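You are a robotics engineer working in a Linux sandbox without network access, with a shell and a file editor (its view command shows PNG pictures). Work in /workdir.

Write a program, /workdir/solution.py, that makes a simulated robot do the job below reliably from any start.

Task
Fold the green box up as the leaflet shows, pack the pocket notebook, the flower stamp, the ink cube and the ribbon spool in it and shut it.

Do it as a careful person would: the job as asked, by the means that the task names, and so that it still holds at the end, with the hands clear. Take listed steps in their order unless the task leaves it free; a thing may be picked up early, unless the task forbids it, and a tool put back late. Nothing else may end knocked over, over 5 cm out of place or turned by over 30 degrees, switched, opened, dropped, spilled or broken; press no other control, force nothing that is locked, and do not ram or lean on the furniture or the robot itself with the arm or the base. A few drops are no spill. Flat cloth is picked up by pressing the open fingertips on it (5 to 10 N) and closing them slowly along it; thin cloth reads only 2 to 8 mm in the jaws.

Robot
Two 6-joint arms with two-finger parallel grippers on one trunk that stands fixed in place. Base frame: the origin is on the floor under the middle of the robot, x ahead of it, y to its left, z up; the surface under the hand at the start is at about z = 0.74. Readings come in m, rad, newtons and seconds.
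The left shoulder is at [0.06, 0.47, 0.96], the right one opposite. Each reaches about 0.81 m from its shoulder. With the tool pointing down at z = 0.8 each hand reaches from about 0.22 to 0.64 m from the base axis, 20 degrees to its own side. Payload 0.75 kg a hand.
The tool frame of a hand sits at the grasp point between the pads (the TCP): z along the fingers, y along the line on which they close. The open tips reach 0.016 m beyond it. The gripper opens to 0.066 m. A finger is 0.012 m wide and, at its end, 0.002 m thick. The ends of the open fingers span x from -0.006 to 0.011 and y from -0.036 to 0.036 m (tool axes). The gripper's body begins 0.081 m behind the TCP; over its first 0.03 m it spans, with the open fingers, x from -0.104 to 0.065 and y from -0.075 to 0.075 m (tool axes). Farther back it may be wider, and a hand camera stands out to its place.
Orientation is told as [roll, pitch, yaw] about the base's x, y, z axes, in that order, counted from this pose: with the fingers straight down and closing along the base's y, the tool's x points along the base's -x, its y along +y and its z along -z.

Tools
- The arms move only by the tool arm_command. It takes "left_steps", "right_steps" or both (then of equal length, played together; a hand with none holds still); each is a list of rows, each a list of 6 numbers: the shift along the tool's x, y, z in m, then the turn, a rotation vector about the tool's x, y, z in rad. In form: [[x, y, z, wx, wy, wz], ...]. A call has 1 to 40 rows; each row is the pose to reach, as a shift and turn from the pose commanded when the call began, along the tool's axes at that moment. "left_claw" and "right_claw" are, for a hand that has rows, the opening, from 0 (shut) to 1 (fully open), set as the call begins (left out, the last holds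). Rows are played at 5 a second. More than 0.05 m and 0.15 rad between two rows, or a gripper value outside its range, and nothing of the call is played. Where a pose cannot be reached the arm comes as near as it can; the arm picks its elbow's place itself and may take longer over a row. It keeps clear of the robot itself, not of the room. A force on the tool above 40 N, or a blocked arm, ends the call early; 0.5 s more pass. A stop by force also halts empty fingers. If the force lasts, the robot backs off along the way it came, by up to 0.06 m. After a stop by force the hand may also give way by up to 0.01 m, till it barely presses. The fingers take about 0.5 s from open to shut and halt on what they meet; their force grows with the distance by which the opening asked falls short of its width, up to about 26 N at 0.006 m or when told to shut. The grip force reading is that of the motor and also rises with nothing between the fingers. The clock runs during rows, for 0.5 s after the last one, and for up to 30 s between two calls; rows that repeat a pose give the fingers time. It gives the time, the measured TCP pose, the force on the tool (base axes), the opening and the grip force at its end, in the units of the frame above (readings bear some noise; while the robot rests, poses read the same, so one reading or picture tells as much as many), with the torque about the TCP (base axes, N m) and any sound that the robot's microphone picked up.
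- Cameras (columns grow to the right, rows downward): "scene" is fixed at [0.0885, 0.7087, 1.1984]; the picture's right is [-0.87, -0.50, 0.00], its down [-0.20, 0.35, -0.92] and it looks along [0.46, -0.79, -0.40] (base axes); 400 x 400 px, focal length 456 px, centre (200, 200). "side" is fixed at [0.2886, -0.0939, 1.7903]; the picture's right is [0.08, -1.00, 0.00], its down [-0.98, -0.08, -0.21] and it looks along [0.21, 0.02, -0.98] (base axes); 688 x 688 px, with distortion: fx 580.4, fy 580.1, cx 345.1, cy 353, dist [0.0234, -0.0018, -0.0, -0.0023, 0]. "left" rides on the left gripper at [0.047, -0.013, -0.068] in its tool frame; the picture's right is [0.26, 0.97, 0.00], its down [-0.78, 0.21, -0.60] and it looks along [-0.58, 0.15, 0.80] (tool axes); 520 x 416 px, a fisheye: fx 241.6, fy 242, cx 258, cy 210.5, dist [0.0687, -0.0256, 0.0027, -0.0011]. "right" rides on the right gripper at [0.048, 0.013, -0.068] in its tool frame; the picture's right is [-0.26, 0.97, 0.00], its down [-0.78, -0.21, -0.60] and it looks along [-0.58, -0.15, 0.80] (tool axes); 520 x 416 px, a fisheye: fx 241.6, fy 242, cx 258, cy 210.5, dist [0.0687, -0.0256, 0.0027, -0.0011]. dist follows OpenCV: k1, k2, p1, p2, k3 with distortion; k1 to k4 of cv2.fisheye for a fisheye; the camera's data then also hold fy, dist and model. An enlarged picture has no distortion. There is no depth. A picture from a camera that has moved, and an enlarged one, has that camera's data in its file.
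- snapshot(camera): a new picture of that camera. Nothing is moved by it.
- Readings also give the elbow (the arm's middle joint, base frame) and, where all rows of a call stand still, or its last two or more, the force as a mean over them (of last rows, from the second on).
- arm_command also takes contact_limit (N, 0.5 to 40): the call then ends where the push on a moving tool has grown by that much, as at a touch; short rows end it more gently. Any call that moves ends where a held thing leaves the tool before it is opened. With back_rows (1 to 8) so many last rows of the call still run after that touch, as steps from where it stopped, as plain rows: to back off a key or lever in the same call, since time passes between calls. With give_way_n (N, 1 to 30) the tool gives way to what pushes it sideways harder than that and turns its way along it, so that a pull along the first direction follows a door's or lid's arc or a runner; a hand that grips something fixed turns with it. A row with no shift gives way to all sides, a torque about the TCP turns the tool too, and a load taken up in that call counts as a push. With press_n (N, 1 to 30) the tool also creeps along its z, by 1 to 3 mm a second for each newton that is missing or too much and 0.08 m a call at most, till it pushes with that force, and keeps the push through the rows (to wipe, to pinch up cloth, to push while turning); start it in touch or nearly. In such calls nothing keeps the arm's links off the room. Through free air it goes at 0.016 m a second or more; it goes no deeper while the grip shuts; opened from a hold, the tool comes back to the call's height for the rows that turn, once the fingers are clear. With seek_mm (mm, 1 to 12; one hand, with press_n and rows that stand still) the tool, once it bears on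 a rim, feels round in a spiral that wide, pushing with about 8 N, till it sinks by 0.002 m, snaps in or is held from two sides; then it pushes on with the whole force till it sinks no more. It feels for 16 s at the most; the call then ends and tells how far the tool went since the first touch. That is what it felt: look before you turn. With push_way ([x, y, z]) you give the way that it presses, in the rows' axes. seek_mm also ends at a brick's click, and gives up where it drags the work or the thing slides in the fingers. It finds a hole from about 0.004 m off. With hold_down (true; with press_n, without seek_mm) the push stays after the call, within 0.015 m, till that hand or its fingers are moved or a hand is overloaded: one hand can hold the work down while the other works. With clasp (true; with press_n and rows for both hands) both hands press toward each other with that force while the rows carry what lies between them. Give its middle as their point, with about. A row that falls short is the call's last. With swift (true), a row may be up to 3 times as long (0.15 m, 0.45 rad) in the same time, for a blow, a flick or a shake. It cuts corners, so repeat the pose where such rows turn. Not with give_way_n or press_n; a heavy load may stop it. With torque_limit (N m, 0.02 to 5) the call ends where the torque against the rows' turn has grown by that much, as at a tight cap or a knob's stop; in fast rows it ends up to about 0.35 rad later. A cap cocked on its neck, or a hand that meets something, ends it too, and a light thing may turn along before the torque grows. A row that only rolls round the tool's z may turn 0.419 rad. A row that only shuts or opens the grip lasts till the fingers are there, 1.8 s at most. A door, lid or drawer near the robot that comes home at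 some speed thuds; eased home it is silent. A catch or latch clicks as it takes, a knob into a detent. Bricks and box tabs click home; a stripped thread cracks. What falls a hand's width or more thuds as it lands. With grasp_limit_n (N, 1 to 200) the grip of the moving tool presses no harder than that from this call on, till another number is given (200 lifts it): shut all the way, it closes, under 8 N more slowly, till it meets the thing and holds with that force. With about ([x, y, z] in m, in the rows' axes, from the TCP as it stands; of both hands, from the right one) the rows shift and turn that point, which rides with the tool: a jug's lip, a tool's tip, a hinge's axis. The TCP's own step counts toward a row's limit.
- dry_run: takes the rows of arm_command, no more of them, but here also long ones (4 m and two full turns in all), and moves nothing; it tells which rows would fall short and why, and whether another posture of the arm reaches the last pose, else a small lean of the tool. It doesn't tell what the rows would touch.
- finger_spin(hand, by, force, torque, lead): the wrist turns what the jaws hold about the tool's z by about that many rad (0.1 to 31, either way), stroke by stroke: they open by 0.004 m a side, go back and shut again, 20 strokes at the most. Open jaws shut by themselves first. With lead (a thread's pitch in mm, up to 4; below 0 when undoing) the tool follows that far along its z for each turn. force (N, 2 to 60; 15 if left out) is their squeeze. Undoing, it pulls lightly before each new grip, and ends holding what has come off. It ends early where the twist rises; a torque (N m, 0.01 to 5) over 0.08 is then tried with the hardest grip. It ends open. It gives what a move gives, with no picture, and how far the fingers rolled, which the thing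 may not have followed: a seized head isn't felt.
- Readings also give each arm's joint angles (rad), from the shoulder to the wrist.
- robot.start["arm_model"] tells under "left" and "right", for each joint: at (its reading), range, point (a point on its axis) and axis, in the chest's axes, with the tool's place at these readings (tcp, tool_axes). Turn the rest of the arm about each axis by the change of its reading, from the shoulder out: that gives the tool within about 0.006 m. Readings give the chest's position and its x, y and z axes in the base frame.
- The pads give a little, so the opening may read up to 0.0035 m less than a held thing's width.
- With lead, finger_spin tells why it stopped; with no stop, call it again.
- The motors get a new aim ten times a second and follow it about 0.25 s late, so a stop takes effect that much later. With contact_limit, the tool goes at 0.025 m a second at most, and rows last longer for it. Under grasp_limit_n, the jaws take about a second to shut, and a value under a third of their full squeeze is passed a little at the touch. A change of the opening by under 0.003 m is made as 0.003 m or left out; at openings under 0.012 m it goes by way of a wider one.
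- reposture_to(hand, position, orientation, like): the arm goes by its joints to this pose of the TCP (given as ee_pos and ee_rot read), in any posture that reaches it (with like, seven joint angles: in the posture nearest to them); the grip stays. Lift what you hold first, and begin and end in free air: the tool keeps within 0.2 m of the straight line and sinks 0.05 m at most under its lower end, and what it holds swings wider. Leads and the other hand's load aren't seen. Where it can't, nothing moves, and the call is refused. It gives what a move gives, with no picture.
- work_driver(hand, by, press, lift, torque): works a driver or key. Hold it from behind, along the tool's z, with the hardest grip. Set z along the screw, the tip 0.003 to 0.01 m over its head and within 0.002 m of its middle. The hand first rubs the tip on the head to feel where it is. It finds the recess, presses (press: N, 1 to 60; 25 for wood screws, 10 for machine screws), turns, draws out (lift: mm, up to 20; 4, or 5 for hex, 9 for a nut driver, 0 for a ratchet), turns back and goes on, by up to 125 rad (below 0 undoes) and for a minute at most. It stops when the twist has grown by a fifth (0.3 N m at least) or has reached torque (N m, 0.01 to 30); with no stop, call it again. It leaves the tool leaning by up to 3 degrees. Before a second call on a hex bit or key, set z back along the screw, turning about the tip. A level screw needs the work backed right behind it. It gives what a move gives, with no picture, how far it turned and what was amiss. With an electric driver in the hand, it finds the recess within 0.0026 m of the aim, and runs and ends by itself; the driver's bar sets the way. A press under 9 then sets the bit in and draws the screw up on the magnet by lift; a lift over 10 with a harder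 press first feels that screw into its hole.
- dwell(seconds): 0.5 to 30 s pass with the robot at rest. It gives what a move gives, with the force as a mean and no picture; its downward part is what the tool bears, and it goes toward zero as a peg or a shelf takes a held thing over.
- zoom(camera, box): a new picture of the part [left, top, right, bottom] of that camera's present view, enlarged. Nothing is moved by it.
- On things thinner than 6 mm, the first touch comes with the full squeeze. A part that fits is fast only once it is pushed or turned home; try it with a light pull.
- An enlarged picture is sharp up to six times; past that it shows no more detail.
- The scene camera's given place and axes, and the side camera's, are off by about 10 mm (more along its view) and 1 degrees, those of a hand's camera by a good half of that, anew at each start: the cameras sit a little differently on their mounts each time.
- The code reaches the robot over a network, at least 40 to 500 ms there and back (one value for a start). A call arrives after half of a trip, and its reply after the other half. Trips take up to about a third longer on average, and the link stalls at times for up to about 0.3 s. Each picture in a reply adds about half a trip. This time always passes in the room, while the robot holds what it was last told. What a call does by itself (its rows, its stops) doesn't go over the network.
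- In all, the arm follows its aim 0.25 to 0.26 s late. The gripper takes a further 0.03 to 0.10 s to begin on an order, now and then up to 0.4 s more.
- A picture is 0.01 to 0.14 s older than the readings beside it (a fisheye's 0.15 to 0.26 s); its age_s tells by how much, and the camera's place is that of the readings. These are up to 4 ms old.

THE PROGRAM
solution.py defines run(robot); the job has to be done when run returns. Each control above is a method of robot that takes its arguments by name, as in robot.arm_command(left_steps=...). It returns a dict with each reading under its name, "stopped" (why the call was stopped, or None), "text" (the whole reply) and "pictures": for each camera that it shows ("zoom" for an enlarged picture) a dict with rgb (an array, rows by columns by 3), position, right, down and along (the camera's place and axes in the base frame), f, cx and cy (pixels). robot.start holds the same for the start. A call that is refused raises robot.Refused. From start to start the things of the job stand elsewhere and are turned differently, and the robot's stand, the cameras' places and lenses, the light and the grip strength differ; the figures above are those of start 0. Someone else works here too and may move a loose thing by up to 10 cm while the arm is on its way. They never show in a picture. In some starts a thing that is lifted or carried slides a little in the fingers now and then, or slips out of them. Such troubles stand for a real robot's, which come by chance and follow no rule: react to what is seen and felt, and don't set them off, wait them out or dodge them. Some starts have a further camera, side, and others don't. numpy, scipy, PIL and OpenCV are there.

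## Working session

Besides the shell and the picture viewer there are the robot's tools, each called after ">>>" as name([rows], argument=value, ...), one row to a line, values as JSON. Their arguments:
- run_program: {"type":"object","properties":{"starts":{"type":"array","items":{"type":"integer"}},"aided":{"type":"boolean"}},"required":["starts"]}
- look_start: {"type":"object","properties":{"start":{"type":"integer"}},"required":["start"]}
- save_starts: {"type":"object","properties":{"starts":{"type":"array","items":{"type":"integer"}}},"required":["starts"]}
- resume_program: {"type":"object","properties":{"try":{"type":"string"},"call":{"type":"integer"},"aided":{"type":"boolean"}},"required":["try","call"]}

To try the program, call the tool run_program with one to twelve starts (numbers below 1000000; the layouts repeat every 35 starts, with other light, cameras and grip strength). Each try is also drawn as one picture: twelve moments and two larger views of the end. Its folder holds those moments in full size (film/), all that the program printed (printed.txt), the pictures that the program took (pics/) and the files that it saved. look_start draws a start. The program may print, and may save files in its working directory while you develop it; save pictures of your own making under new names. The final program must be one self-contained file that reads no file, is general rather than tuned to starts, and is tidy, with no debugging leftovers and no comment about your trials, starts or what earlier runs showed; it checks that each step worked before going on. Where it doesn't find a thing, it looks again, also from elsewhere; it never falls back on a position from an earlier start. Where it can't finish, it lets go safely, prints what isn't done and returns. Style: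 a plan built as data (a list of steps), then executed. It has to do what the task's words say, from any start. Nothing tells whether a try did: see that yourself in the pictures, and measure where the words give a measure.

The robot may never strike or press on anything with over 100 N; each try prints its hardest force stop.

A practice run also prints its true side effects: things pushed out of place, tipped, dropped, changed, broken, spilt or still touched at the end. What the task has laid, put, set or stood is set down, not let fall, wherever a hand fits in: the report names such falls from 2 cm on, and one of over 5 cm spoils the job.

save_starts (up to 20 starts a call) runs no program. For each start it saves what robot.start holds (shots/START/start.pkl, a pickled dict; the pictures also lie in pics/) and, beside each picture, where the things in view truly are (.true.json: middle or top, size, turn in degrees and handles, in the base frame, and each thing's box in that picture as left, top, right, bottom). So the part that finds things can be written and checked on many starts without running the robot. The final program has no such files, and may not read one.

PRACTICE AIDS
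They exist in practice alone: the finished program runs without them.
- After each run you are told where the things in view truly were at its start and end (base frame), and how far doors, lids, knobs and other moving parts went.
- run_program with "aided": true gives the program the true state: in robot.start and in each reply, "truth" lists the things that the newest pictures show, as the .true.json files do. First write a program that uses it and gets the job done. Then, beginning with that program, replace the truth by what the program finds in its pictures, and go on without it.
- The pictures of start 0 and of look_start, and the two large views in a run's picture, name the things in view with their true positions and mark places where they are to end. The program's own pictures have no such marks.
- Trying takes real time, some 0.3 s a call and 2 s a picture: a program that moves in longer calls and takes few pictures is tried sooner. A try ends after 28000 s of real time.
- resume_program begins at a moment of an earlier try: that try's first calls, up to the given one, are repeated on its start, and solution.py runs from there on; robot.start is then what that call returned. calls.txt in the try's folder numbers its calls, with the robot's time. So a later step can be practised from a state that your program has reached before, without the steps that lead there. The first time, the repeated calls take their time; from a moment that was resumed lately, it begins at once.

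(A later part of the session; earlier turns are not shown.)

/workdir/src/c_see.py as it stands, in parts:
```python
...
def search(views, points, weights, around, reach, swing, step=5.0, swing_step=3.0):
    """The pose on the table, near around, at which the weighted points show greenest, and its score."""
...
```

```bash
cd /workdir; cat src/i_run.py; cat dev/h.py; cat dev/build.sh
```

```text
# ---------------------------------------------------------------- the plan

Step = namedtuple("Step", "title action arguments watch done")
FAIR, GOOD, TRIES = 0.35, 0.55, 5


def stands(name, low, high=180):
    return lambda work: low <= work.box.angle[name] <= high


def locked(work):
    angle = work.box.angle
    return 83 <= angle["front wall"] <= 97 and (work.clicks >= 2 or angle["wall top"] + angle["inner wall"] > 165)


def shut(work):
    angle = work.box.angle
    return angle["back wall"] + angle["lid"] > 174 and angle["lid"] > 82


def crease_steps(name, goal, low, high):
    return [Step(f"lift the {name}", "stand_up", [name], [name], stands(name, 45)),
            Step(f"fold the {name}", "lay_over", [name, goal], CARRIED[name], stands(name, low, high))]


def ear_step(side, end, goal, high):
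    name = f"{side} {end} ear"
    return Step(f"turn in the {name}", "turn_ear", [name, goal], [f"{side} side", name], stands(name, 72, high))


SURVEY = Step("find the box and the things", "survey", [], None, lambda work: work.calibrated)
LOCK = Step("lock the inner wall", "roll_front", [], FRONT_WALLS, locked)


def plan(far, near):
    """The steps after the survey. Of two like panels the one far from the robot comes first, which makes room."""
    return [
        Step("slide the blank to the middle", "centre", [], None, lambda work: work.near(next(work.stations()))),
        *crease_steps(f"{far} side", 94, 88, 101),
        *crease_steps(f"{near} side", 94, 88, 101),
        *[ear_step(side, "front", 85, 97) for side in ("left", "right")],
        *[ear_step(side, "back", 87, 100) for side in ("left", "right")],
        Step("lift the front wall", "lift_front", [], FRONT_WALLS,
             lambda work: sum(work.box.angle[name] for name in FRONT_WALLS) > 15),
        Step("raise the front wall", "raise_front", [], FRONT_WALLS, stands("front wall", 35)),
        LOCK,
        Step("fold the back wall up", "raise_back", [90], ["front wall", *LID], stands("back wall", 28)),
        Step("lay the lid back on the table", "lay_back", [], LID, lambda work: sum(map(work.box.angle.get, LID)) < 8),
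        *crease_steps(f"{far} lid wing", 93, 90.5, 98),
        *crease_steps(f"{near} lid wing", 93, 90.5, 98),
        *crease_steps("lid flap", 82, 76, 86),
        Step("raise the lid again", "raise_back", [82], ["front wall", *LID], stands("back wall", 26)),
        *[Step(f"pack the {name}", "pack", [name], [], lambda work, name=name: work.in_box(name)) for name in THINGS],
        Step("shut the lid", "shut_lid", [], LID, shut),
    ]


class Rehearsal(Packer):
    """Goes through a step in thought, to learn how well it fits and which things lie in its way."""

    def __init__(self, work, ignored=()):
        vars(self).update(copy.deepcopy({name: value for name, value in vars(work).items() if name not in ("robot", "cameras")}))
        self.worst, self.ignored, self.brushed = 1.0, set(ignored), set()
        for hand in self.hands:
            hand.goal = hand.read = self.rest(hand)

    def rate(self, action, arguments):
        try:
            getattr(self, action)(*arguments)
        except Trouble:
            self.worst = -1.0
        return self

    def assume(self, place):
        """Takes the box, with what is in it, to be at a place."""
        motion = place @ inverse(self.box.place)
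        self.things.update({name: motion @ self.things[name] for name in filter(self.in_box, self.things)})
        self.box.place = place
        self.brush_past([self.box], self.ignored)

    def play(self, postures, pushes=None, widths=None, **options):
        for hand, q in postures.items():
            balls = hand.balls(np.array(q), max(hand.width, (widths or {}).get(hand, 0)))
            self.brushed |= {name for name in self.ignored if block_gap(thing_block(name, self.things[name]), *balls).min() < 12}
            hand.goal = hand.read = q[-1]
            hand.width = (widths or {}).get(hand, hand.width)

    def in_the_way(self, name):
        self.brushed.add(name)

    def skip(self, *arguments, **options):
        return 0

    call = anchor = look = read_box = box_views = check_box = see_thing = skip

    @staticmethod
    def gripping(hand, low, high):
        return True


class Worker(Packer):
    """Carries the plan out."""

    def stations(self):
        """Places for the box on the table and clear of the leaflet; the handiest come first."""
        def fits(place):
            return inset(self.table, carry(place, OUTLINE["base"])).min() > 5 and self.leaflet_gap(self.box.moved(place)) > 13

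        side = self.box.side()
        spots = itertools.product(range(335, 490, 25), range(-200, 80, 30), (0, -12, 12, -24, 24))
        for x, y, yaw in sorted(spots, key=lambda s: abs(s[0] - 412) / 15 + abs(s[1] + 78) / 25 + abs(s[2]) / 5):
            place = shift(x, side * y, self.box.place[2, 3]) @ turn(2, 90 + side * (yaw - 90))
            yield from itertools.islice(filter(fits, (shift(-back, 0, 0) @ place for back in range(0, 25, 6))), 1)

    def near(self, place):
        return np.abs(apart(self.box.place, place) / np.repeat([15, 0.09], 3)).max() < 1

    def loose(self):
        return [name for name in self.things if not self.in_box(name)]

    def clear(self, names):
        for name in sorted(names, key=lambda name: -abs(self.things[name][1, 3])):
            self.put_aside(name)

    def bring(self, place):
        """Slides the box to a place, after putting aside what lies in its way."""
        self.clear(Rehearsal(self, self.loose()).rate("slide", [place]).brushed)
        self.slide(place)
        self.look()

    def centre(self):
        self.seek([name for name in THINGS if name not in self.things])
        self.bring(next(self.stations()))

    def make_room(self, step):
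        """Moves the box and the loose things, if need be, till the hands fit well for a step."""
        for _ in range(3):
            best = Rehearsal(self).rate(step.action, step.arguments)
            if best.worst >= FAIR:
                return
            best, others = (best.worst + 0.1, None, ()), set(self.loose()) - set(step.arguments)
            for place in [None, *itertools.islice(self.stations(), 130)]:
                trial = Rehearsal(self, others)
                if place is not None:
                    trial.assume(place)
                trial.rate(step.action, step.arguments)
                if trial.worst > best[0] and (place is None or Rehearsal(self, self.loose()).rate("slide", [place]).worst > -1):
                    best = trial.worst, place, trial.brushed
                if best[0] >= GOOD:
                    break
            _, place, names = best
            if place is None and not names:
                return
            self.clear(names)
            if place is not None:
                self.bring(place)

    def let_go(self):
        """Sets down what is held, opens the jaws and draws the hands back from the work."""
        for hand in sorted(self.hands, key=lambda hand: np.linalg.norm(hand.push)):
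            hand.reset(hand.read, hand.sent)
            if hand.load and hand.width > 20:
                with suppress(Trouble):
                    self.move(hand, raised(hand.at(), TABLE + GRIP_HEIGHT - hand.at()[2, 3]), step=5, contact_limit=8)
            hand.load = None
            for step in (np.eye(4), shift(0, 0, -45)) if hand.at()[2, 3] < TABLE + 190 else ():
                with suppress(Trouble):
                    self.move(hand, hand.at(hand.goal) @ step, width=min(hand.width + 7 * (hand.width > 1), OPEN), hold=2,
                              grasp_limit_n=200)
            with suppress(Trouble):
                self.anchor(hand)
        self.park()

    def perform(self, step):
        """Tries a step till it is done; tells whether it is."""
        troubled = False
        for tries_left in range(TRIES, -1, -1):
            try:
                if troubled:
                    self.let_go()
                    if self.calibrated:
                        self.look(step.watch or [])
                        self.seek([name for name in THINGS if name not in self.things])
                troubled = False
                if step.done(self) or not tries_left:
                    break
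                if step.watch is not None:
                    self.make_room(step)
                getattr(self, step.action)(*step.arguments)
                if step.watch is not None:
                    self.look(step.watch)
            except Trouble as trouble:
                print(f"While trying to {step.title}: {trouble}.")
                troubled = True
        return not troubled and step.done(self)

    def carry_out(self, steps):
        """Goes through the steps, and back to the lock if that springs open; returns those left undone."""
        index, relapses = 0, 0
        while index < len(steps) and relapses < 3 and self.perform(steps[index]):
            index += 1
            if LOCK in steps[:index] and not LOCK.done(self):
                print("The front wall has sprung open.")
                index, relapses = steps.index(LOCK), relapses + 1
        with suppress(Trouble):
            self.let_go()
        return steps[index:]


def run(robot):
    work = Worker(robot)
    if work.carry_out([SURVEY]):
        undone = [SURVEY, *plan("right", "left")]
    else:
        undone = work.carry_out(plan(*("right", "left")[::work.box.side()]))
    print("Not done: " + ", ".join(step.title for step in undone) if undone else "The box is folded, packed and shut.")
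import pickle,sys,os,traceback,time,glob,json
for _f in sorted(glob.glob('/workdir/src/[a-z]_*.py')): exec(compile(open(_f).read(),os.path.basename(_f),'exec'))
np.set_printoptions(precision=1,suppress=True,linewidth=200)
def short(n): return n if n=='lid' else ''.join(w[0] for w in n.split())
def fmt(x):
    if isinstance(x,Choice): return f'{x.hand.name[0]} {x.score:.2f} '+','.join(f'{k[:2]}={v}' for k,v in x.options.items())
    if isinstance(x,float): return f'{x:.1f}'
    return str(x)
def pl(T): return f'({T[0,3]:.0f},{T[1,3]:.0f},{heading(T):.1f})'
def truth_box(truth,box):
    ang={k.replace('green box ',''):t['now'] for k,t in truth.items() if 'now' in t}; b=truth.get('green box',{}); A=[];W=[]
    tb=box.folded(ang); tb.place=np.eye(4)
    if b: A.append([0,0,0.]); W.append(b['centre'])
    for n in ang:
        p=PANELS[n].parent
        while p in ang: p=PANELS[p].parent
        if p=='base' and 'ear' not in n and 'wing' not in n: A.append(tb.crease(n)[:3,3]); W.append(truth['green box '+n]['pivot'])
    place=None
    if len(A)>2:
        A=np.array(A)[:,:2]; W=np.array(W)[:,:2]*1e3; a=A-A.mean(0); w=W-W.mean(0); yaw=np.arctan2((a[:,0]*w[:,1]-a[:,1]*w[:,0]).sum(),(a*w).sum())
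        place=pose(np.r_[W.mean(0)-about(2,yaw)[:2,:2]@A.mean(0),741.4],about(2,yaw))
    return ang,place
def find_state(robot,resume):
    """resume: (run,call) or a list of such; the one whose readings match robot.start"""
    best=[]
    for run,call in ([resume] if isinstance(resume,tuple) else resume):
        for f in glob.glob(f'/workdir/runs/{run:03d}_start*/state_{call}.pkl'):
            S=pickle.load(open(f,'rb')); best.append((sum(np.abs(h.reading-tool_reading(robot.start,h.name)).sum() for h in S['hands']),f))
    return min(best)[1]
def steps_for(w): return [SURVEY]+plan(*('right','left')[::w.box.side() if w.box else 1])
PLAN=[SURVEY]+plan('right','left')
class Dev(Worker):
    n=0; gauge=np.eye(4); cap=3600
    def __init__(s,robot,resume=None):
        s.t0=time.time()
        if resume:
            f=find_state(robot,resume); print('resumed',f)
            vars(s).update(pickle.load(open(f,'rb'))); s.robot=robot; s.t0=time.time()
            for k in('aims','last_sense'): vars(s).setdefault(k,{})
            s.cameras=pickle.load(open(os.path.dirname(f)+'/cams.pkl','rb')); pickle.dump(s.cameras,open('cams.pkl','wb'))
            return
        super().__init__(robot); s.n=0; s.truth={}; s.fresh={}; s.clock=0; s.pics=0
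        pickle.dump(s.cameras,open('cams.pkl','wb'))
    def keep(s):
        pickle.dump({k:v for k,v in vars(s).items() if k not in('robot','cameras')},open(f'state_{s.n}.pkl','wb'))
    def call(s,control,**k):
        if s.clock>s.cap: raise RuntimeError('time cap')
        s.n+=1; r=super().call(control,**k); s.clock=r.get('clock',s.clock)
        if control in('zoom','snapshot'): s.pics+=1
        else: s.fresh={}
        for t in (r.get('truth') or []): s.truth[t['name']]=t; s.fresh[t['name']]=t
        if control not in('zoom','snapshot') and s.box is not None:
            fr=sys._getframe(1); st=[]
            while fr and len(st)<2:
                if fr.f_code.co_name not in('send','play','move','move_both','stay','wait','ease','call') and not fr.f_code.co_filename.endswith('h.py') or fr.f_code.co_filename=='e_watch.py': st.append(f'{fr.f_code.co_name}:{fr.f_lineno}')
                fr=fr.f_back
            B=inverse(s.box.place); o=f'{s.n} {s.clock:.0f}s {"<".join(st)}'
            for h in s.hands:
                T=B@h.at(); G=B@h.at(h.goal)
                if T[2,3]<200: o+=f' | {h.name[0]}{"*" if h.name+"_steps" in k else ""} {np.round(T[:3,3])} m{np.round(T[:3,3]-G[:3,3])} F{np.round(B[:3,:3]@h.force)} w{h.width:.0f} g{h.squeeze:.0f}'
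            open('trace.txt','a').write(re.sub(r' +',' ',o.replace('. ',' ').replace('.]',']').replace('-0 ','0 ').replace('-0]','0]')).replace('[ ','[')+'\n')
        STD=('clock','chest','head pan','stops so far')+tuple(h+k for h in ('left','right') for k in ('_ee_','_force','_wrist','_width','_gripper','_joint','_elbow',' joints allow'))
        ex=[l for l in r['text'].split('\n') if not l.startswith(STD) and 'mean force' not in l]
        if ex and control not in('zoom','snapshot'): print('  TEXT',s.n,' '.join(ex).replace('; the commanded pose is now the measured one','')[:150])
        return r
    def choose(s,c):
        print('  way',s.n,fmt(c[0])); return super().choose(c)
    def stamp(s): return f'[{s.n} p{s.pics} {s.clock:.0f}s real {time.time()-s.t0:.0f} cpu {time.process_time():.0f}]'
    def report(s,tag,names=()):
        ang,place=truth_box(s.fresh,s.box); e=''
        if place is not None and tag=='survey': s.gauge=s.box.place@inverse(place)
        if place is not None: d=apart(s.gauge@place,s.box.place); e=f'err({d[0]:.1f},{d[1]:.1f},{np.degrees(d[5]):.1f})'
        print(' ',tag,s.n,pl(s.box.place),e,' '.join(f'{short(k)}={v:.0f}'+(f'/{ang[k]:.0f}' if k in ang else '') for k,v in s.box.angle.items() if k in names or abs(v-ang.get(k,v))>2.5))
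    def read_box(s,views,names,*a):
        small=[{k:(v if k!='rgb' else (v*1.).astype(np.float16)) for k,v in vars(w).items() if k in('place','model','dist','focal','centre','rgb')} for w in views]
        pickle.dump((small,s.box.place,s.box.angle,list(names),a,truth_box(s.fresh,s.box)),open(f'look_{s.n}.pkl','wb'))
        try: super().read_box(views,names,*a)
        finally: s.report('look',names)
    def note_things(s,views,names,*a,**k):
        m=super().note_things(views,names,*a,**k); o=[]
        for n in names:
            if n in m: o.append(short(n)+' missing'); continue
            t=s.fresh.get(n) or s.truth.get(n); T=inverse(s.gauge)@s.things[n]
            o.append(short(n)+pl(T)+(f' err({T[0,3]-1e3*t["centre"][0]:.1f},{T[1,3]-1e3*t["centre"][1]:.1f},{wrap(heading(T)-t["yaw"],THINGS[n].period):.0f})' if t else ''))
        if len(views)==1: print('  things',s.n,' '.join(o))
        return m
    def where(s,hand,T=None,tag=''):
        T=s.box.place if T is None else T; print(f'  {tag} {hand.name[0]} tip',(inverse(T)@hand.at())[:3,3],'miss',s.miss(hand),'F',hand.force,f'w {hand.width:.1f} g {hand.squeeze}')
    probe=None
    def play(s,postures,*a,**k):
        try: super().play(postures,*a,**k)
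        finally:
            if s.probe: s.peek(postures)
    def peek(s,hands):
        s.picture('side' if 'side' in s.corrections else 'scene',np.concatenate([carry(s.box.panel(n),OUTLINE[n]) for n in s.probe])); s.pics-=1
        ang,place=truth_box(s.fresh,s.box); C=s.box.crease(s.probe[0]); o=f'   {s.n} '+(pl(s.gauge@place) if place is not None else '')+' '+' '.join(f'{short(k)}={ang[k]:.0f}' for k in s.probe if k in ang)
        for h in hands:
            T=inverse(C)@h.at(); G=inverse(C)@h.at(h.goal); o+=f' {h.name[0]} {np.round(T[:3,3])} miss{np.round(T[:3,3]-G[:3,3])} F{np.round(C[:3,:3].T@h.force)} w{h.width:.0f} g{h.squeeze:.0f}'
        print(o.replace('. ',' ').replace('.]',']').replace('  ',' '))
    def survey(s):
        super().survey(); s.fresh=s.truth; s.report('survey'); print('  table',s.table.min(0),'leaflet',pl(s.leaflet.frame),list(s.corrections),{short(k):pl(v) for k,v in s.things.items()})
    def perform(s,step):
        s.step=[x[:3] for x in steps_for(s)].index(step[:3]); s.keep(); print(f'#{s.step}',step.title,s.stamp(),flush=True); return super().perform(step)
    def slide(s,goal): print('  slide',pl(goal)); super().slide(goal)
    def put_aside(s,name): print('  aside',name); super().put_aside(name)
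def whole(first=None,last=None):
    def go(b):
        k=getattr(b,'step',0) if first is None else first
        if k==0:
            if b.carry_out([SURVEY]): print('GAVE UP survey'); return
            k=1
        P=steps_for(b)
        if last is None:
            left=b.carry_out(P[k:]); print('GAVE UP '+left[0].title if left else 'ALL DONE'); return
        for st in P[k:last]:
            if not b.perform(st): print('GAVE UP',st.title); break
        b.step+=1; b.let_go()
    return go
def trial(fn,resume=None,quiet=False):
    def run(robot):
        out=sys.stdout
        if quiet: sys.stdout=open('log.txt','w',buffering=1)
        b=Dev(robot,resume)
        try: fn(b)
        except Exception: traceback.print_exc(limit=-4,file=sys.stdout)
        b.keep(); print('end',b.stamp()); sys.stdout=out
    return run
#!/bin/bash
cat /workdir/src/[a-z]_*.py > ${1:-/workdir/solution.py}
```

```bash
cd /workdir; cp -r src old/src8; cat dev/ev.py dev/looks.py dev/sum.py | head -70; sed -n '/^#26/,$p' runs/113_start47/log.txt | head -30
```

```text
import sys,re,glob
# dev/ev.py RUN_start CALL [before after]
d='/workdir/runs/'+sys.argv[1]; n=int(sys.argv[2]); a,b=(list(map(int,sys.argv[3:]))+[6,2][len(sys.argv)-3:])
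for l in open(d+'/trace.txt'):
    if n-a<=int(l.split()[0])<=n+b: print(re.sub(r' g\d+','',l.strip())[:170])
import sys; sys.path.insert(0,'/workdir/dev')
from h import *
def load(f):
    small,place,angle,names,a,(ang,tplace)=pickle.load(open(f,'rb')); views=[]
    for d in small:
        v=View(dict(rgb=d['rgb'].astype(np.float32),f=d['focal'][0],fy=d['focal'][1],cx=d['centre'][0]+.5,cy=d['centre'][1]+.5,model=d['model'],dist=d['dist']),d['place'],np.ones(3)); views.append(v)
    box=Box(place); box.angle=dict(angle)
    return views,box,names,a,ang,tplace
def errs(box,ang,tplace):
    d=apart(tplace,box.place) if tplace is not None else np.zeros(6)
    return f'd({d[0]:.0f},{d[1]:.0f},{np.degrees(d[5]):.0f}) '+' '.join(f'{short(k)}={v:.0f}/{ang[k]:.0f}' for k,v in box.angle.items() if abs(v-ang.get(k,v))>3.5)
if __name__=='__main__':
    import h as H
    for f in sys.argv[1:]:
        views,box,names,a,ang,tplace=load(f); w=Watcher.__new__(Watcher); w.box=box; t=time.time(); log=[]
        def ex(*A,orig=explain,**k):
            r=orig(*A,**k); log.append(f'{r[0]}/{r[1]}'+''.join(' '+short(n) for n in r[2])); return r
        H.explain=ex
        try: w.read_box(views,names,*a); r=''
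        except Trouble: r='FAIL'
        print(f.split('runs/')[1].replace('_start','s').replace('/look_',':')[:-4],len(views),'|'.join(log),r,errs(w.box,ang,tplace),f'{time.time()-t:.0f}s',flush=True)
import sys,glob,re
for d in sorted(glob.glob(f'/workdir/runs/{int(sys.argv[1]):03d}_start*'),key=lambda d:int(d.split('start')[1])):
    L=open(d+'/log.txt').read().split('\n'); step=''; o=[]; last=''
    for l in L:
        if l.startswith('#'): step=l.split()[0]
        if l.startswith('While'): o.append(step+' '+l.split(': ',1)[1][:48])
        if l.startswith(('GAVE','Trace','Runtime')) or 'Error' in l: o.append(l[:60])
        if l.startswith('  look'): last=l
    u=[]
    for x in o:
        if u and u[-1][0]==x: u[-1][1]+=1
        else: u.append([x,1])
    print(d.split('_')[-1],step,[l for l in L if l.startswith('end')][-1:],'|',' | '.join(x+(f' x{n}' if n>1 else '') for x,n in u)); print('   ',last[:170])
#26 shut the lid [1183 p281 2571s real 2162 cpu 247]
  way 1183 l 1.00 al=0,le=40,sw=0,sp=90
  way 1183 r 1.00 le=55,sw=0,sp=0
  TEXT 1184 head pan, tilt: [0.059, 0.977]
  TEXT 1185 head pan, tilt: [0.059, 0.977]
  TEXT 1186 head pan, tilt: [0.059, 0.977]
  TEXT 1187 head pan, tilt: [0.059, 0.977]
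  TEXT 1191 head pan, tilt: [0.059, 0.977]
  TEXT 1192 head pan, tilt: [0.059, 0.977]
  TEXT 1193 head pan, tilt: [0.059, 0.977]
  TEXT 1194 head pan, tilt: [0.059, 0.977]
  TEXT 1195 head pan, tilt: [0.059, 0.977]
  TEXT 1196 head pan, tilt: [0.059, 0.977]
  TEXT 1197 head pan, tilt: [0.059, 0.977]
  TEXT 1198 head pan, tilt: [0.059, 0.977]
  TEXT 1199 head pan, tilt: [0.059, 0.977]
  TEXT 1200 head pan, tilt: [0.059, 0.977]
  TEXT 1201 head pan, tilt: [0.059, 0.977]
  TEXT 1202 head pan, tilt: [0.059, 0.977]
  TEXT 1203 head pan, tilt: [0.059, 0.977]
  TEXT 1204 head pan, tilt: [0.059, 0.977]
  TEXT 1205 head pan, tilt: [0.059, 0.977]
  TEXT 1206 head pan, tilt: [0.059, 0.977]
  TEXT 1207 head pan, tilt: [0.059, 0.977]
  TEXT 1208 head pan, tilt: [0.059, 0.977]
  look 1211 (412,-22,-0.2) err(0.9,0.2,0.0) wt=96/82 iw=86/97 lid=54/68 lf=91/83
  way 1211 r 1.00 le=50,sw=0,sp=0
  TEXT 1212 head pan, tilt: [0.059, 0.977]
  TEXT 1213 head pan, tilt: [0.059, 0.977]
  TEXT 1214 head pan, tilt: [0.059, 0.977]
```

```bash
cd /workdir; sed -n '/^#12/,$p' runs/113_start59/log.txt | head -14; awk '$1>=625 && $1<=668' runs/113_start59/trace.txt | cut -c1-200
```

```text
#12 lock the inner wall [614 p141 1231s real 1267 cpu 164]
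  way 614 l 0.88 le=15,fl=1
  way 616 r 0.88 sp=(-36, 45),le=30,sp=270,be=0
  TEXT 635 stopped in row 2 (left hand): the held thing left the tool
  TEXT 639 stopped in row 3 (left hand): the held thing left the tool
  way 648 r 1.00 al=-45,le=65,sw=-10,fl=0
  TEXT 656 stopped in row 3 (right hand): the force on the tool passed its limit at 41 N (the readings are from after the stop)
While trying to lock the inner wall: the arm stopped in row 3 (right hand): the force on the tool passed its limit at 41 N.
  look 674 (403,50,-176.1) err(81.3,512.0,-3.2) fw=90 wt=84 iw=96
While trying to lock the inner wall: the box does not look as it should.
  look 690 (403,50,-176.1) err(81.3,512.0,-3.2) fw=90 wt=84 iw=96
While trying to lock the inner wall: the box does not look as it should.
  look 706 (403,50,-176.1) err(81.3,512.0,-3.2) fw=90 wt=84 iw=96
While trying to lock the inner wall: the box does not look as it should.
625 1253s press:32<hold_down:55 | r* [-35 46 2] m[1 1 -1] F[2 2 17] w0 g24
626 1256s travel:145<approach:26 | l* [-39 -135 89] m[1 2 0] F[-2 0 3] w66 g0 | r [-35 46 2] m[1 1 -1] F[3 3 18] w0 g23
627 1257s anchor:266<approach:27 | l [-40 -135 88] m[1 1 -1] F[0 2 -2] w66 g0 | r [-35 46 2] m[1 1 -1] F[3 4 18] w0 g23
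628 1259s roll_front:321<perform:191 | l* [-40 -92 44] m[0 -1 0] F[7 -4 4] w66 g0 | r [-35 46 2] m[1 1 -1] F[3 3 18] w0 g23
629 1262s roll_front:323<perform:191 | l* [-42 -71 64] m[-2 -2 0] F[2 -7 3] w66 g0 | r [-35 46 2] m[1 1 -1] F[3 4 18] w0 g23
630 1263s roll_front:326<perform:191 | l* [-43 -68 58] m[-3 0 2] F[-1 -5 -6] w66 g0 | r [-35 46 2] m[1 1 -1] F[3 3 18] w0 g24
631 1264s roll_front:326<perform:191 | l* [-45 -69 57] m[-4 0 4] F[1 -6 0] w60 g2 | r [-35 46 2] m[1 1 -1] F[2 3 19] w0 g24
632 1266s roll_front:326<perform:191 | l* [-44 -67 52] m[-4 1 3] F[-2 -3 -7] w55 g2 | r [-36 47 2] m[0 2 -1] F[3 4 19] w0 g24
633 1268s roll_front:326<perform:191 | l* [-45 -65 47] m[-4 1 3] F[-3 -4 -3] w49 g1 | r [-36 47 2] m[0 2 -1] F[3 3 19] w0 g24
634 1270s roll_front:326<perform:191 | l* [-40 -64 37] m[0 2 0] F[6 -8 4] w44 g1 | r [-36 47 2] m[0 2 -1] F[1 3 20] w0 g24
635 1272s roll_front:326<perform:191 | l* [-40 -67 33] m[0 1 1] F[3 -2 1] w37 g2 | r [-36 47 2] m[0 2 -1] F[1 0 4] w0 g23
636 1273s roll_front:326<perform:191 | l* [-41 -66 31] m[0 2 -1] F[10 -11 7] w37 g3 | r* [-37 47 2] m[-1 2 -1] F[-1 -1 19] w0 g24
637 1275s roll_front:326<perform:191 | l* [-40 -68 25] m[0 2 -3] F[8 -9 5] w33 g2 | r [-37 48 2] m[-1 3 -1] F[0 1 20] w0 g23
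638 1277s roll_front:326<perform:191 | l* [-38 -71 21] m[2 3 -3] F[10 -9 6] w26 g4 | r [-37 48 2] m[-1 3 -1] F[1 2 20] w0 g23
639 1279s roll_front:326<perform:191 | l* [-38 -75 19] m[2 0 -2] F[7 -4 3] w18 g6 | r [-37 47 2] m[-1 2 0] F[-1 -3 4] w0 g24
640 1280s roll_front:326<perform:191 | l* [-38 -73 18] m[2 2 -3] F[8 -8 6] w20 g5 | r* [-37 47 2] m[-1 2 -1] F[2 4 20] w0 g23
641 1281s roll_front:326<perform:191 | l* [-38 -74 18] m[2 5 -3] F[9 -7 5] w18 g10 | r [-37 47 2] m[-1 2 -1] F[3 5 22] w0 g24
642 1283s roll_front:328<perform:191 | l* [-38 -78 17] m[2 1 -4] F[3 -2 10] w12 g19 | r [-37 47 2] m[-1 2 -1] F[3 4 22] w0 g24
643 1285s seat_inner_wall:341<roll_front:329 | l* [-38 -79 15] m[2 0 -5] F[-7 7 -13] w9 g33 | r [-37 47 2] m[-1 2 -1] F[3 4 22] w0 g24
644 1287s seat_inner_wall:341<roll_front:329 | l* [-38 -80 15] m[2 -1 -5] F[7 -6 7] w8 g34 | r [-37 47 2] m[-1 2 -1] F[2 3 20] w0 g23
645 1291s seat_inner_wall:342<roll_front:329 | l [-39 -80 15] m[2 -1 -5] F[6 -5 8] w8 g33 | r [-38 47 2] m[-2 2 -1] F[2 3 21] w0 g23
646 1293s let_up:35<roll_front:331 | l [-39 -80 16] m[2 -1 -5] F[6 -4 9] w8 g33 | r* [-38 46 2] m[-2 1 0] F[8 9 7] w0 g23
647 1294s let_up:36<roll_front:331 | l [-39 -80 16] m[2 -1 -5] F[5 -4 9] w8 g33 | r* [-35 46 73] m[1 1 -5] F[-1 -1 -6] w0 g23
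648 1296s lock_front:348<roll_front:332 | l* [-39 -80 16] m[2 -1 -5] F[4 -3 3] w9 g8 | r [-36 46 74] m[0 1 -4] F[-1 -2 -5] w0 g23
649 1305s travel:145<approach:26 | l [-39 -80 15] m[2 -1 -5] F[3 -3 4] w9 g9 | r* [56 -50 113] m[15 45 2] F[2 2 3] w0 g24
650 1313s travel:145<approach:26 | l [-39 -79 15] m[2 -1 -5] F[3 -3 6] w9 g9 | r* [42 -94 107] m[1 0 -3] F[-1 0 3] w0 g23
651 1314s anchor:266<approach:27 | l [-39 -79 15] m[2 -1 -5] F[2 -1 4] w9 g9 | r [43 -94 105] m[2 1 -5] F[0 -1 -3] w0 g23
652 1316s lock_front:361<roll_front:332 | l [-40 -81 15] m[0 -2 -5] F[1 -2 3] w9 g9 | r* [38 -98 79] m[-3 -3 17] F[6 11 17] w0 g24
653 1317s settle:362<lock_front:362 | l [-40 -81 15] m[0 -2 -5] F[1 -1 4] w9 g9 | r* [37 -98 79] m[-4 -4 17] F[2 5 24] w0 g23
654 1318s settle:362<lock_front:362 | l [-41 -81 15] m[0 -2 -5] F[0 -2 2] w9 g9 | r* [37 -98 79] m[-4 -4 17] F[2 5 30] w0 g24
655 1319s settle:362<lock_front:362 | l [-41 -81 15] m[0 -2 -5] F[1 -2 4] w9 g9 | r* [38 -99 80] m[-3 -4 18] F[1 3 35] w0 g24
656 1320s lock_front:363<roll_front:332 | l [-41 -81 15] m[0 -3 -5] F[10 -8 0] w9 g8 | r* [38 -99 80] m[-4 -4 30] F[0 0 1] w0 g0
657 1322s let_go:170<perform:182 | l* [-40 -81 15] m[1 1 0] F[1 -1 0] w16 g2 | r [38 -99 80] m[0 0 0] F[2 1 1] w0 g0
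658 1324s let_go:170<perform:182 | l* [-47 -79 53] m[5 2 -6] F[0 2 -7] w23 g1 | r [38 -99 81] m[1 -1 0] F[0 1 1] w0 g0
659 1325s anchor:266<let_go:173 | l [-48 -79 56] m[5 2 -2] F[7 -4 -3] w23 g2 | r [38 -99 81] m[1 -1 0] F[1 1 0] w0 g0
660 1326s let_go:170<perform:182 | l [-48 -79 57] m[5 2 -2] F[6 -4 -3] w23 g2 | r* [38 -99 81] m[0 0 0] F[1 0 0] w0 g0
661 1328s let_go:170<perform:182 | l [-50 -80 57] m[2 0 -2] F[3 -4 -2] w23 g2 | r* [47 -58 93] m[1 1 -5] F[-7 -9 -6] w0 g0
662 1329s anchor:266<let_go:173 | l [-50 -80 57] m[2 0 -2] F[5 -3 -2] w23 g2 | r [47 -57 93] m[2 1 -5] F[-1 -2 -4] w0 g0
663 1334s travel:145<park:155 | r [47 -57 94] m[2 1 -4] F[-1 -2 -4] w0 g0
664 1334s anchor:266<park:156 | r [47 -58 94] m[2 1 -4] F[-1 -2 -4] w0 g0
665 1343s travel:145<park:155
666 1344s anchor:266<park:156
667 1348s travel:145<visit:71
668 1349s visit:72<lookout:84
```

```bash
cd /workdir; for r in runs/113_start*; do echo "$(basename $r) $(grep -h 'roll_front:32[68]\|seat_inner' $r/trace.txt | head -17 | python3 -c "
import sys,re
o=[]
for l in sys.stdin:
    parts=l.split('|')[1:]
    p=min(parts,key=lambda p:int(re.search(r'\[(-?\d+) (-?\d+)',p)[2]))
    m=re.search(r'\[(-?\d+) (-?\d+) (-?\d+)\] m\[(-?\d+) (-?\d+) (-?\d+)\].*w(\d+) g(\d+)',p)
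    o.append(f'{m[3]}/{m[7]}g{m[8]}')
print(' '.join(o[3:]))")"; grep -h -A0 "^  look" $r/log.txt | grep "fw=" | sed -n 2p | cut -c1-120; done; ls runs/113_start59/pics | awk -F_ '$1>=612 && $1<=676' | grep png | tr '\n' ' '; ls runs/113_start59/film | head -20
```

```text
113_start35 47/49g2 38/44g0 34/36g1 28/32g4 26/26g5 24/25g2 23/20g9 23/19g16 23/18g33 24/14g31 25/11g23 24/9g30 23/8g27
  look 526 (409,-77,-0.1) err(-1.0,-0.7,0.1) ls=76/90 lfe=93/87 lbe=100/88 fw=50/47 wt=12/43 iw=55/24
113_start36 47/49g2 37/44g1 33/38g2 28/33g2 23/27g2 21/17g21 20/21g4 19/18g9 17/11g18 16/8g30 16/8g30
  look 533 (415,-78,1.5) err(0.4,-0.5,-0.2) fw=47/47 wt=11/6 iw=61/65
113_start37 47/50g2 38/44g1 34/38g2 28/33g1 23/25g2 22/18g7 21/21g4 20/18g9 17/8g33 17/8g32 17/8g34
  look 503 (403,85,176.7) err(-0.3,0.6,0.0) fw=43/44 wt=9/1 iw=61/67
113_start38 48/49g2 37/44g1 32/37g2 27/32g3 25/26g3 22/25g2 17/21g3 16/20g3 16/18g4 13/8g24 13/8g24 13/8g24
  look 517 (415,-67,-0.9) err(0.6,-0.6,0.0) fw=48/47 wt=8/4 iw=60/64
113_start40 47/49g1 38/44g1 31/38g2 27/32g2 22/26g4 21/19g9 21/18g9 20/18g6 19/11g22 17/8g33 17/8g33
  look 519 (413,-79,-1.6) err(-0.2,0.4,0.0) fw=46/46 wt=9/1 iw=60/67
113_start43 48/49g1 38/44g0 34/38g0 30/32g1 29/32g1 24/25g3 22/20g5 22/20g15 22/19g30 24/14g33 24/12g24 25/14g31 26/16g33 22/11g21
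  look 601 (415,-78,1.3) err(1.1,0.1,-0.0) rfe=83/87 lbe=89/83 fw=50/46 wt=8/49 iw=55/14
113_start47 47/49g1 39/44g0 34/38g1 29/31g3 28/31g2 23/25g3 19/20g1 18/14g16 18/14g16 16/8g26 16/8g26 16/8g26
  look 619 (405,-80,-0.8) err(-0.4,0.2,-0.1) fw=48/48 wt=8/15 iw=63/55
113_start54 47/49g1 38/44g0 33/37g4 29/32g1 28/32g1 25/27g1 22/18g3 22/17g6 21/12g23 20/9g32 20/8g33 20/8g33
  look 628 (393,-71,0.7) err(0.1,0.2,0.1) fw=48/48 wt=10/11 iw=62/60
113_start57 49/50g1 36/44g4 33/37g2 31/36g2 26/31g2 22/25g2 21/21g4 20/20g9 18/16g13 19/12g21 19/12g22 20/14g21 21/17g21 18/8g21
  look 564 (410,-38,-1.5) err(0.7,1.4,-0.0) fw=15/15 wt=0/-0 iw=30/30
113_start59 47/49g1 37/44g1 33/37g2 31/37g3 25/33g2 21/26g4 19/18g6 18/20g5 18/18g10 17/12g19 15/9g33 15/8g34 15/8g33
  look 614 (403,50,-176.1) err(-0.2,0.6,-0.1) fw=43/44 wt=7/1 iw=62/66
113_start67 47/49g1 37/44g0 32/36g4 31/31g2 28/31g2 21/27g1 21/19g28 20/19g27 21/20g14 21/19g30 22/13g29 22/12g23 23/14g30 24/17g32
  look 567 (407,-48,0.5) err(0.1,-0.5,0.0) fw=51/47 wt=9/49 iw=56/16
113_start69 48/49g2 38/44g0 34/38g1 32/38g1 25/32g1 22/25g2 20/16g19 20/21g3 19/18g11 18/11g22 16/8g24 16/8g25
  look 573 (405,74,178.7) err(-0.7,0.2,-0.1) fw=47/47 wt=10/4 iw=60/64
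616_left.png 617_zoom.png 618_zoom.png 626_left.png 627_right.png 628_zoom.png 629_zoom.png 634_right.png 635_zoom.png 636_zoom.png 665_left.png 666_right.png 667_zoom.png 668_zoom.png 673_right.png 674_zoom.png 675_zoom.png 00_0s.png
01_58s.png
02_100s.png
03_173s.png
04_257s.png
05_381s.png
06_527s.png
07_743s.png
08_916s.png
09_1130s.png
10_1319s.png
11_1634s.png
```

View /workdir/runs/113_start59/film/10_1319s.png

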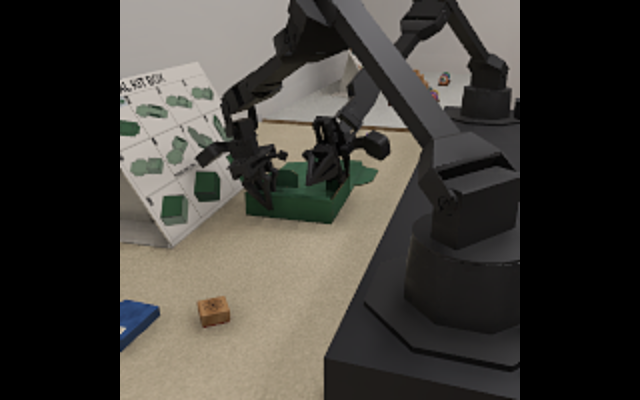

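```bash
cd /workdir; grep -v TEXT runs/113_start54/log.txt | grep -B8 -A8 "has been moved" | cut -c1-190 | head -40; echo; grep -v TEXT runs/113_start38/log.txt | sed -n '/^#22/,$p' | head -12 | cut -c1-200; awk '$1>=903 && $1<=935' runs/113_start38/trace.txt | cut -c1-160
```

```text
  way 355 l 0.84 sp=(-40, 55),le=40,sp=270,be=-30
  look 388 (418,-114,13.5) err(0.1,-0.5,0.1) ls=91/91 lfe=85/85
#7 turn in the right front ear [388 p92 833s real 730 cpu 99]
  slide (392,-80,0.0)
  way 388 r 1.00 wa=left side,al=0,le=0,fl=0
  look 409 (392,-80,0.0) err(0.7,-0.5,-0.1) 
  way 409 r 0.80 le=10,fl=0
  way 411 l 0.92 sp=(-40, 55),le=20,sp=315,be=0
While trying to turn in the right front ear: the box has been moved.
  look 430 (392,-80,0.0) err(0.8,-0.5,-0.1) rs=95/94 rfe=-42/-42
  way 432 r 0.80 le=10,fl=0
  way 434 l 0.92 sp=(-40, 55),le=20,sp=315,be=0
While trying to turn in the right front ear: the box has been moved.
  look 453 (392,-80,0.0) err(0.7,-0.9,-0.1) rs=95/94 rfe=-42/-42
  way 455 r 0.80 le=10,fl=0
  way 457 l 0.92 sp=(-40, 55),le=20,sp=315,be=0
  look 489 (391,-79,0.0) err(0.6,-0.5,-0.0) rs=93/92 rfe=85/84
#8 turn in the left back ear [489 p124 1032s real 911 cpu 124]
  way 489 l 0.64 le=10,fl=1
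  way 491 r 0.84 sp=(0, -55),le=40,sp=90,be=30
  look 523 (392,-78,0.1) err(0.9,-0.1,-0.2) ls=89/89 lbe=86/86

#22 pack the pocket notebook [902 p205 1717s real 1600 cpu 183]
  way 902 l 0.43 go=0,si=180,le=25,fl=1
  things 907 pn(426,449,172.0) err(-0.4,0.8,0)
  things 922 pn missing
  things 929 pn missing
  things 932 pn(417,-40,-105.5) err(2.8,6.0,-9)
  look 940 (418,-89,-2.8) err(0.8,0.5,-0.0) lbe=91/88 iw=105/98
  way 940 r 0.99 go=0,si=180,le=0,fl=0
  things 945 pn missing
  things 950 pn missing
  things 953 pn(417,-38,-105.5) err(3.0,7.6,-9)
  way 953 r 0.99 go=0,si=180,le=0,fl=0
903 1728s travel:145<park:155
904 1729s anchor:266<park:156
905 1734s travel:145<approach:26 | l* [-18 492 91] m[0 1 0] F[0 0 3] w66 g0
906 1735s anchor:266<approach:27 | l [-18 493 91] m[0 1 0] F[-1 0 -1] w66 g0
908 1737s put:131<pack:160 | l* [-15 524 23] m[-1 0 1] F[3 -1 4] w66 g0
909 1738s put:133<pack:160 | l* [-14 533 5] m[0 1 1] F[1 -1 3] w66 g0
910 1740s put:137<pack:160 | l* [-14 533 5] m[0 1 1] F[-3 1 5] w54 g24
911 1750s put:143<pack:160 | l* [-37 47 68] m[-37 10 -1] F[-7 14 0] w54 g24
912 1750s put:143<pack:160 | l* [2 41 68] m[2 4 -2] F[-9 16 2] w54 g25
913 1752s settle:362<put:146 | l* [-1 36 69] m[-1 -1 0] F[-9 16 0] w54 g24
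914 1752s settle:362<put:146 | l* [0 36 69] m[0 -1 -1] F[8 -13 -5] w54 g24
915 1753s settle:362<put:146 | l* [-1 36 70] m[-1 -1 0] F[-1 1 -6] w54 g24
916 1755s put:147<pack:160 | l* [4 36 26] m[4 -1 11] F[1 0 10] w54 g24
917 1756s settle:362<put:148 | l* [5 34 26] m[5 -3 11] F[-6 12 12] w54 g24
918 1757s settle:362<put:148 | l* [5 34 26] m[5 -3 11] F[3 -3 19] w54 g24
919 1759s set_down:112<put:149 | l* [6 32 24] m[6 -5 16] F[-8 15 24] w54 g24
920 1760s set_down:114<put:149 | l* [0 37 4] m[0 0 -3] F[0 2 3] w63 g0
921 1763s set_down:115<put:149 | l* [-30 39 69] m[0 2 -2] F[8 -14 -4] w63 g0
925 1768s travel:145<park:155
926 1769s anchor:266<park:156
927 1774s travel:145<visit:71
928 1775s visit:72<lookout:84
930 1777s travel:145<visit:71
931 1778s visit:72<lookout:84
933 1781s travel:145<visit:71 | r* [-53 -73 177] m[0 -1 -3] F[6 7 -1] w66 g0
934 1782s visit:72<lookout:84 | r [-53 -73 178] m[0 -1 -2] F[5 6 -1] w66 g0
935 1787s travel:145<visit:71 | r [-54 -73 178] m[-1 -2 -2] F[5 6 0] w66 g0
```

```bash
cd /workdir; grep -v TEXT runs/113_start47/log.txt | sed -n '/^#26/,$p' | cut -c1-200 | head -24;  awk '$1>=1212 && $1<=1275' runs/113_start47/trace.txt | grep -v "travel\|anchor\|visit" | cut -c1-170
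```

```text
#26 shut the lid [1183 p281 2571s real 2162 cpu 247]
  way 1183 l 1.00 al=0,le=40,sw=0,sp=90
  way 1183 r 1.00 le=55,sw=0,sp=0
  look 1211 (412,-22,-0.2) err(0.9,0.2,0.0) wt=96/82 iw=86/97 lid=54/68 lf=91/83
  way 1211 r 1.00 le=50,sw=0,sp=0
  look 1241 (411,-25,-0.4) err(-0.3,-0.7,-0.0) wt=96/82 iw=86/97 bw=52 lid=56/55
  way 1241 l 1.00 al=0,le=40,sw=0,sp=0
  way 1241 r 1.00 le=55,sw=0,sp=0
  look 1267 (413,-91,-8.8) err(0.7,13.7,0.1) rs=92/89 rbe=87/99 lbe=87/100 wt=96/82 bw=86/67 lid=38/60 rlw=93/88 lf=50/26
  way 1267 r 1.00 le=50,sw=0,sp=0
  look 1304 (409,-145,-5.6) err(0.9,1.8,-0.0) rs=92/89 wt=96/82 bw=59/52 lid=47/54 rlw=110/88 llw=81/91
  way 1304 l 0.93 al=0,le=48,sw=15,sp=0
  way 1304 r 1.00 le=55,sw=0,sp=0
While trying to shut the lid: the lid catches on a wall.
  look 1338 (406,-200,-11.8) err(0.5,-0.0,0.0) wt=96/82 bw=50/50 lid=53/53
  way 1340 l 0.45 al=-25,le=48,sw=30,sp=270
  way 1340 r 1.00 le=55,sw=0,sp=0
While trying to shut the lid: the lid catches on a wall.
  look 1374 (401,-263,-10.7) err(-0.1,-0.3,0.0) wt=96/82 bw=46/47 lid=53/51 rlw=92/87
  aside pocket notebook
  way 1376 l 0.86 go=0,si=180,le=-8,fl=1
  things 1381 pn missing
  things 1386 pn missing
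  things 1391 pn(411,-221,77.2) err(0.1,1.4,-2)
1214 2643s tuck_flap:161<shut_lid:193 | l [-2 1 81] m[-1 2 0] F[-2 1 0] w0 g20 | r* [-1 -99 117] m[-1 -1 -1] F[-7 -5 2] w0 g20
1215 2645s settle:362<tuck_flap:162 | l [-2 1 81] m[-1 2 0] F[-2 2 0] w0 g21 | r* [1 -99 118] m[1 -1 0] F[-6 -5 2] w0 g19
1216 2648s tuck_flap:164<shut_lid:193 | l* [-2 0 108] m[0 1 -2] F[0 -1 -5] w0 g20 | r* [-5 -60 121] m[-5 6 3] F[-7 -5 2] w0 g20
1217 2649s settle:362<tuck_flap:166 | l [-2 -1 109] m[0 1 -1] F[1 0 -6] w0 g20 | r* [-2 -63 119] m[-2 3 1] F[2 1 2] w0 g20
1218 2650s settle:362<tuck_flap:166 | l [-2 0 110] m[0 1 0] F[1 -1 -6] w0 g21 | r* [-1 -65 118] m[-1 1 0] F[1 1 2] w0 g20
1219 2651s settle:362<tuck_flap:166 | l [-1 -1 111] m[0 0 1] F[1 -1 -5] w0 g21 | r* [0 -66 118] m[0 0 -1] F[2 1 4] w0 g19
1220 2657s tuck_flap:167<shut_lid:193 | l* [-3 -1 65] m[-2 0 0] F[1 -1 6] w0 g21 | r* [1 -66 106] m[1 -2 -1] F[-2 -2 4] w0 g20
1221 2659s tuck_flap:173<shut_lid:193 | l [-3 -1 65] m[-2 0 -1] F[0 1 6] w0 g21 | r* [-1 -124 138] m[-1 1 -2] F[8 5 -5] w0 g19
1224 2666s lower_lid:140<shut_lid:196 | l* [-3 -1 58] m[-2 0 0] F[3 -1 8] w0 g20
1225 2667s lower_lid:140<shut_lid:196 | l* [-3 -2 56] m[-2 -1 4] F[3 -2 11] w0 g21
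1226 2668s keep_still:339<lower_lid:143 | l* [-3 -2 56] m[-2 -1 4] F[-3 2 8] w0 g20
1227 2669s press:30<shut_lid:197 | l* [-3 -3 56] m[-2 -1 4] F[0 -1 4] w0 g20
1228 2670s press:31<shut_lid:197 | l* [-3 -2 56] m[-2 -1 4] F[2 -1 11] w0 g20
1229 2672s press:32<shut_lid:197 | l* [-3 -1 54] m[-1 0 2] F[-3 1 17] w0 g20
1230 2683s shut_lid:198<perform:191 | l [-3 -1 53] m[-1 0 2] F[-2 0 18] w0 g21
1231 2684s let_up:35<shut_lid:200 | l* [-3 -2 54] m[-2 -1 3] F[1 -1 2] w0 g20
1232 2686s let_up:36<shut_lid:200 | l* [-3 -1 149] m[-2 0 -2] F[0 0 -6] w0 g20
1233 2697s shut_lid:201<perform:191 | l [-2 -1 155] m[0 0 3] F[4 -3 -4] w0 g21
1249 2732s pin_front:64<shut_lid:184 | r* [-1 -58 55] m[-1 -1 -1] F[-6 -5 4] w0 g20
1250 2734s press:30<pin_front:66 | r* [-2 -58 46] m[-2 -1 -1] F[-8 -5 7] w0 g20
1251 2736s press:31<pin_front:66 | r* [-2 -58 46] m[-2 0 -1] F[-6 -5 10] w0 g20
1252 2737s press:32<pin_front:66 | r* [-2 -58 46] m[-2 0 -1] F[-4 -3 12] w0 g20
1255 2746s shut_lid:186<perform:191 | l* [2 -15 112] m[2 1 4] F[-8 10 5] w0 g20 | r [-3 -60 38] m[-3 -2 -9] F[0 1 3] w0 g20
1256 2747s keep_still:339<shut_lid:187 | l* [3 -15 111] m[3 2 4] F[3 -3 1] w0 g20 | r [-3 -60 38] m[-3 -3 -9] F[0 1 3] w0 g20
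1257 2749s shut_lid:189<perform:191 | l [3 -15 111] m[3 2 4] F[4 -3 2] w0 g20 | r* [-1 -95 97] m[-1 -1 -1] F[8 5 -6] w0 g20
1260 2756s lower_lid:140<shut_lid:191 | l* [5 -15 103] m[5 1 8] F[1 2 10] w0 g21
1261 2758s lower_lid:140<shut_lid:191 | l* [7 -15 95] m[7 2 10] F[3 0 10] w0 g20
1262 2759s keep_still:339<lower_lid:143 | l* [8 -13 92] m[8 4 7] F[-1 3 4] w0 g20
1270 2788s tuck_flap:161<shut_lid:193 | l [-4 52 90] m[6 4 5] F[0 1 3] w0 g21 | r* [-1 -99 165] m[-1 -1 -1] F[-6 -5 2] w0 g20
1271 2789s settle:362<tuck_flap:162 | l [-4 52 90] m[6 4 5] F[0 2 3] w0 g20 | r* [1 -99 165] m[1 -1 -1] F[-7 -4 1] w0 g20
1272 2790s settle:362<tuck_flap:162 | l [-4 52 90] m[6 4 5] F[-1 2 3] w0 g20 | r* [1 -97 166] m[1 1 0] F[-4 -2 1] w0 g19
1273 2791s settle:362<tuck_flap:162 | l [-4 52 90] m[6 4 5] F[-1 2 2] w0 g20 | r* [-1 -98 164] m[-1 0 -2] F[2 1 1] w0 g20
1274 2794s tuck_flap:164<shut_lid:193 | l* [-8 51 92] m[2 3 -1] F[4 -3 -6] w0 g20 | r* [-4 -61 169] m[-4 5 3] F[-6 -5 1] w0 g20
1275 2796s settle:362<tuck_flap:166 | l [-8 51 93] m[2 2 -1] F[1 0 -6] w0 g20 | r* [-3 -63 166] m[-3 3 1] F[2 2 2] w0 g20
```

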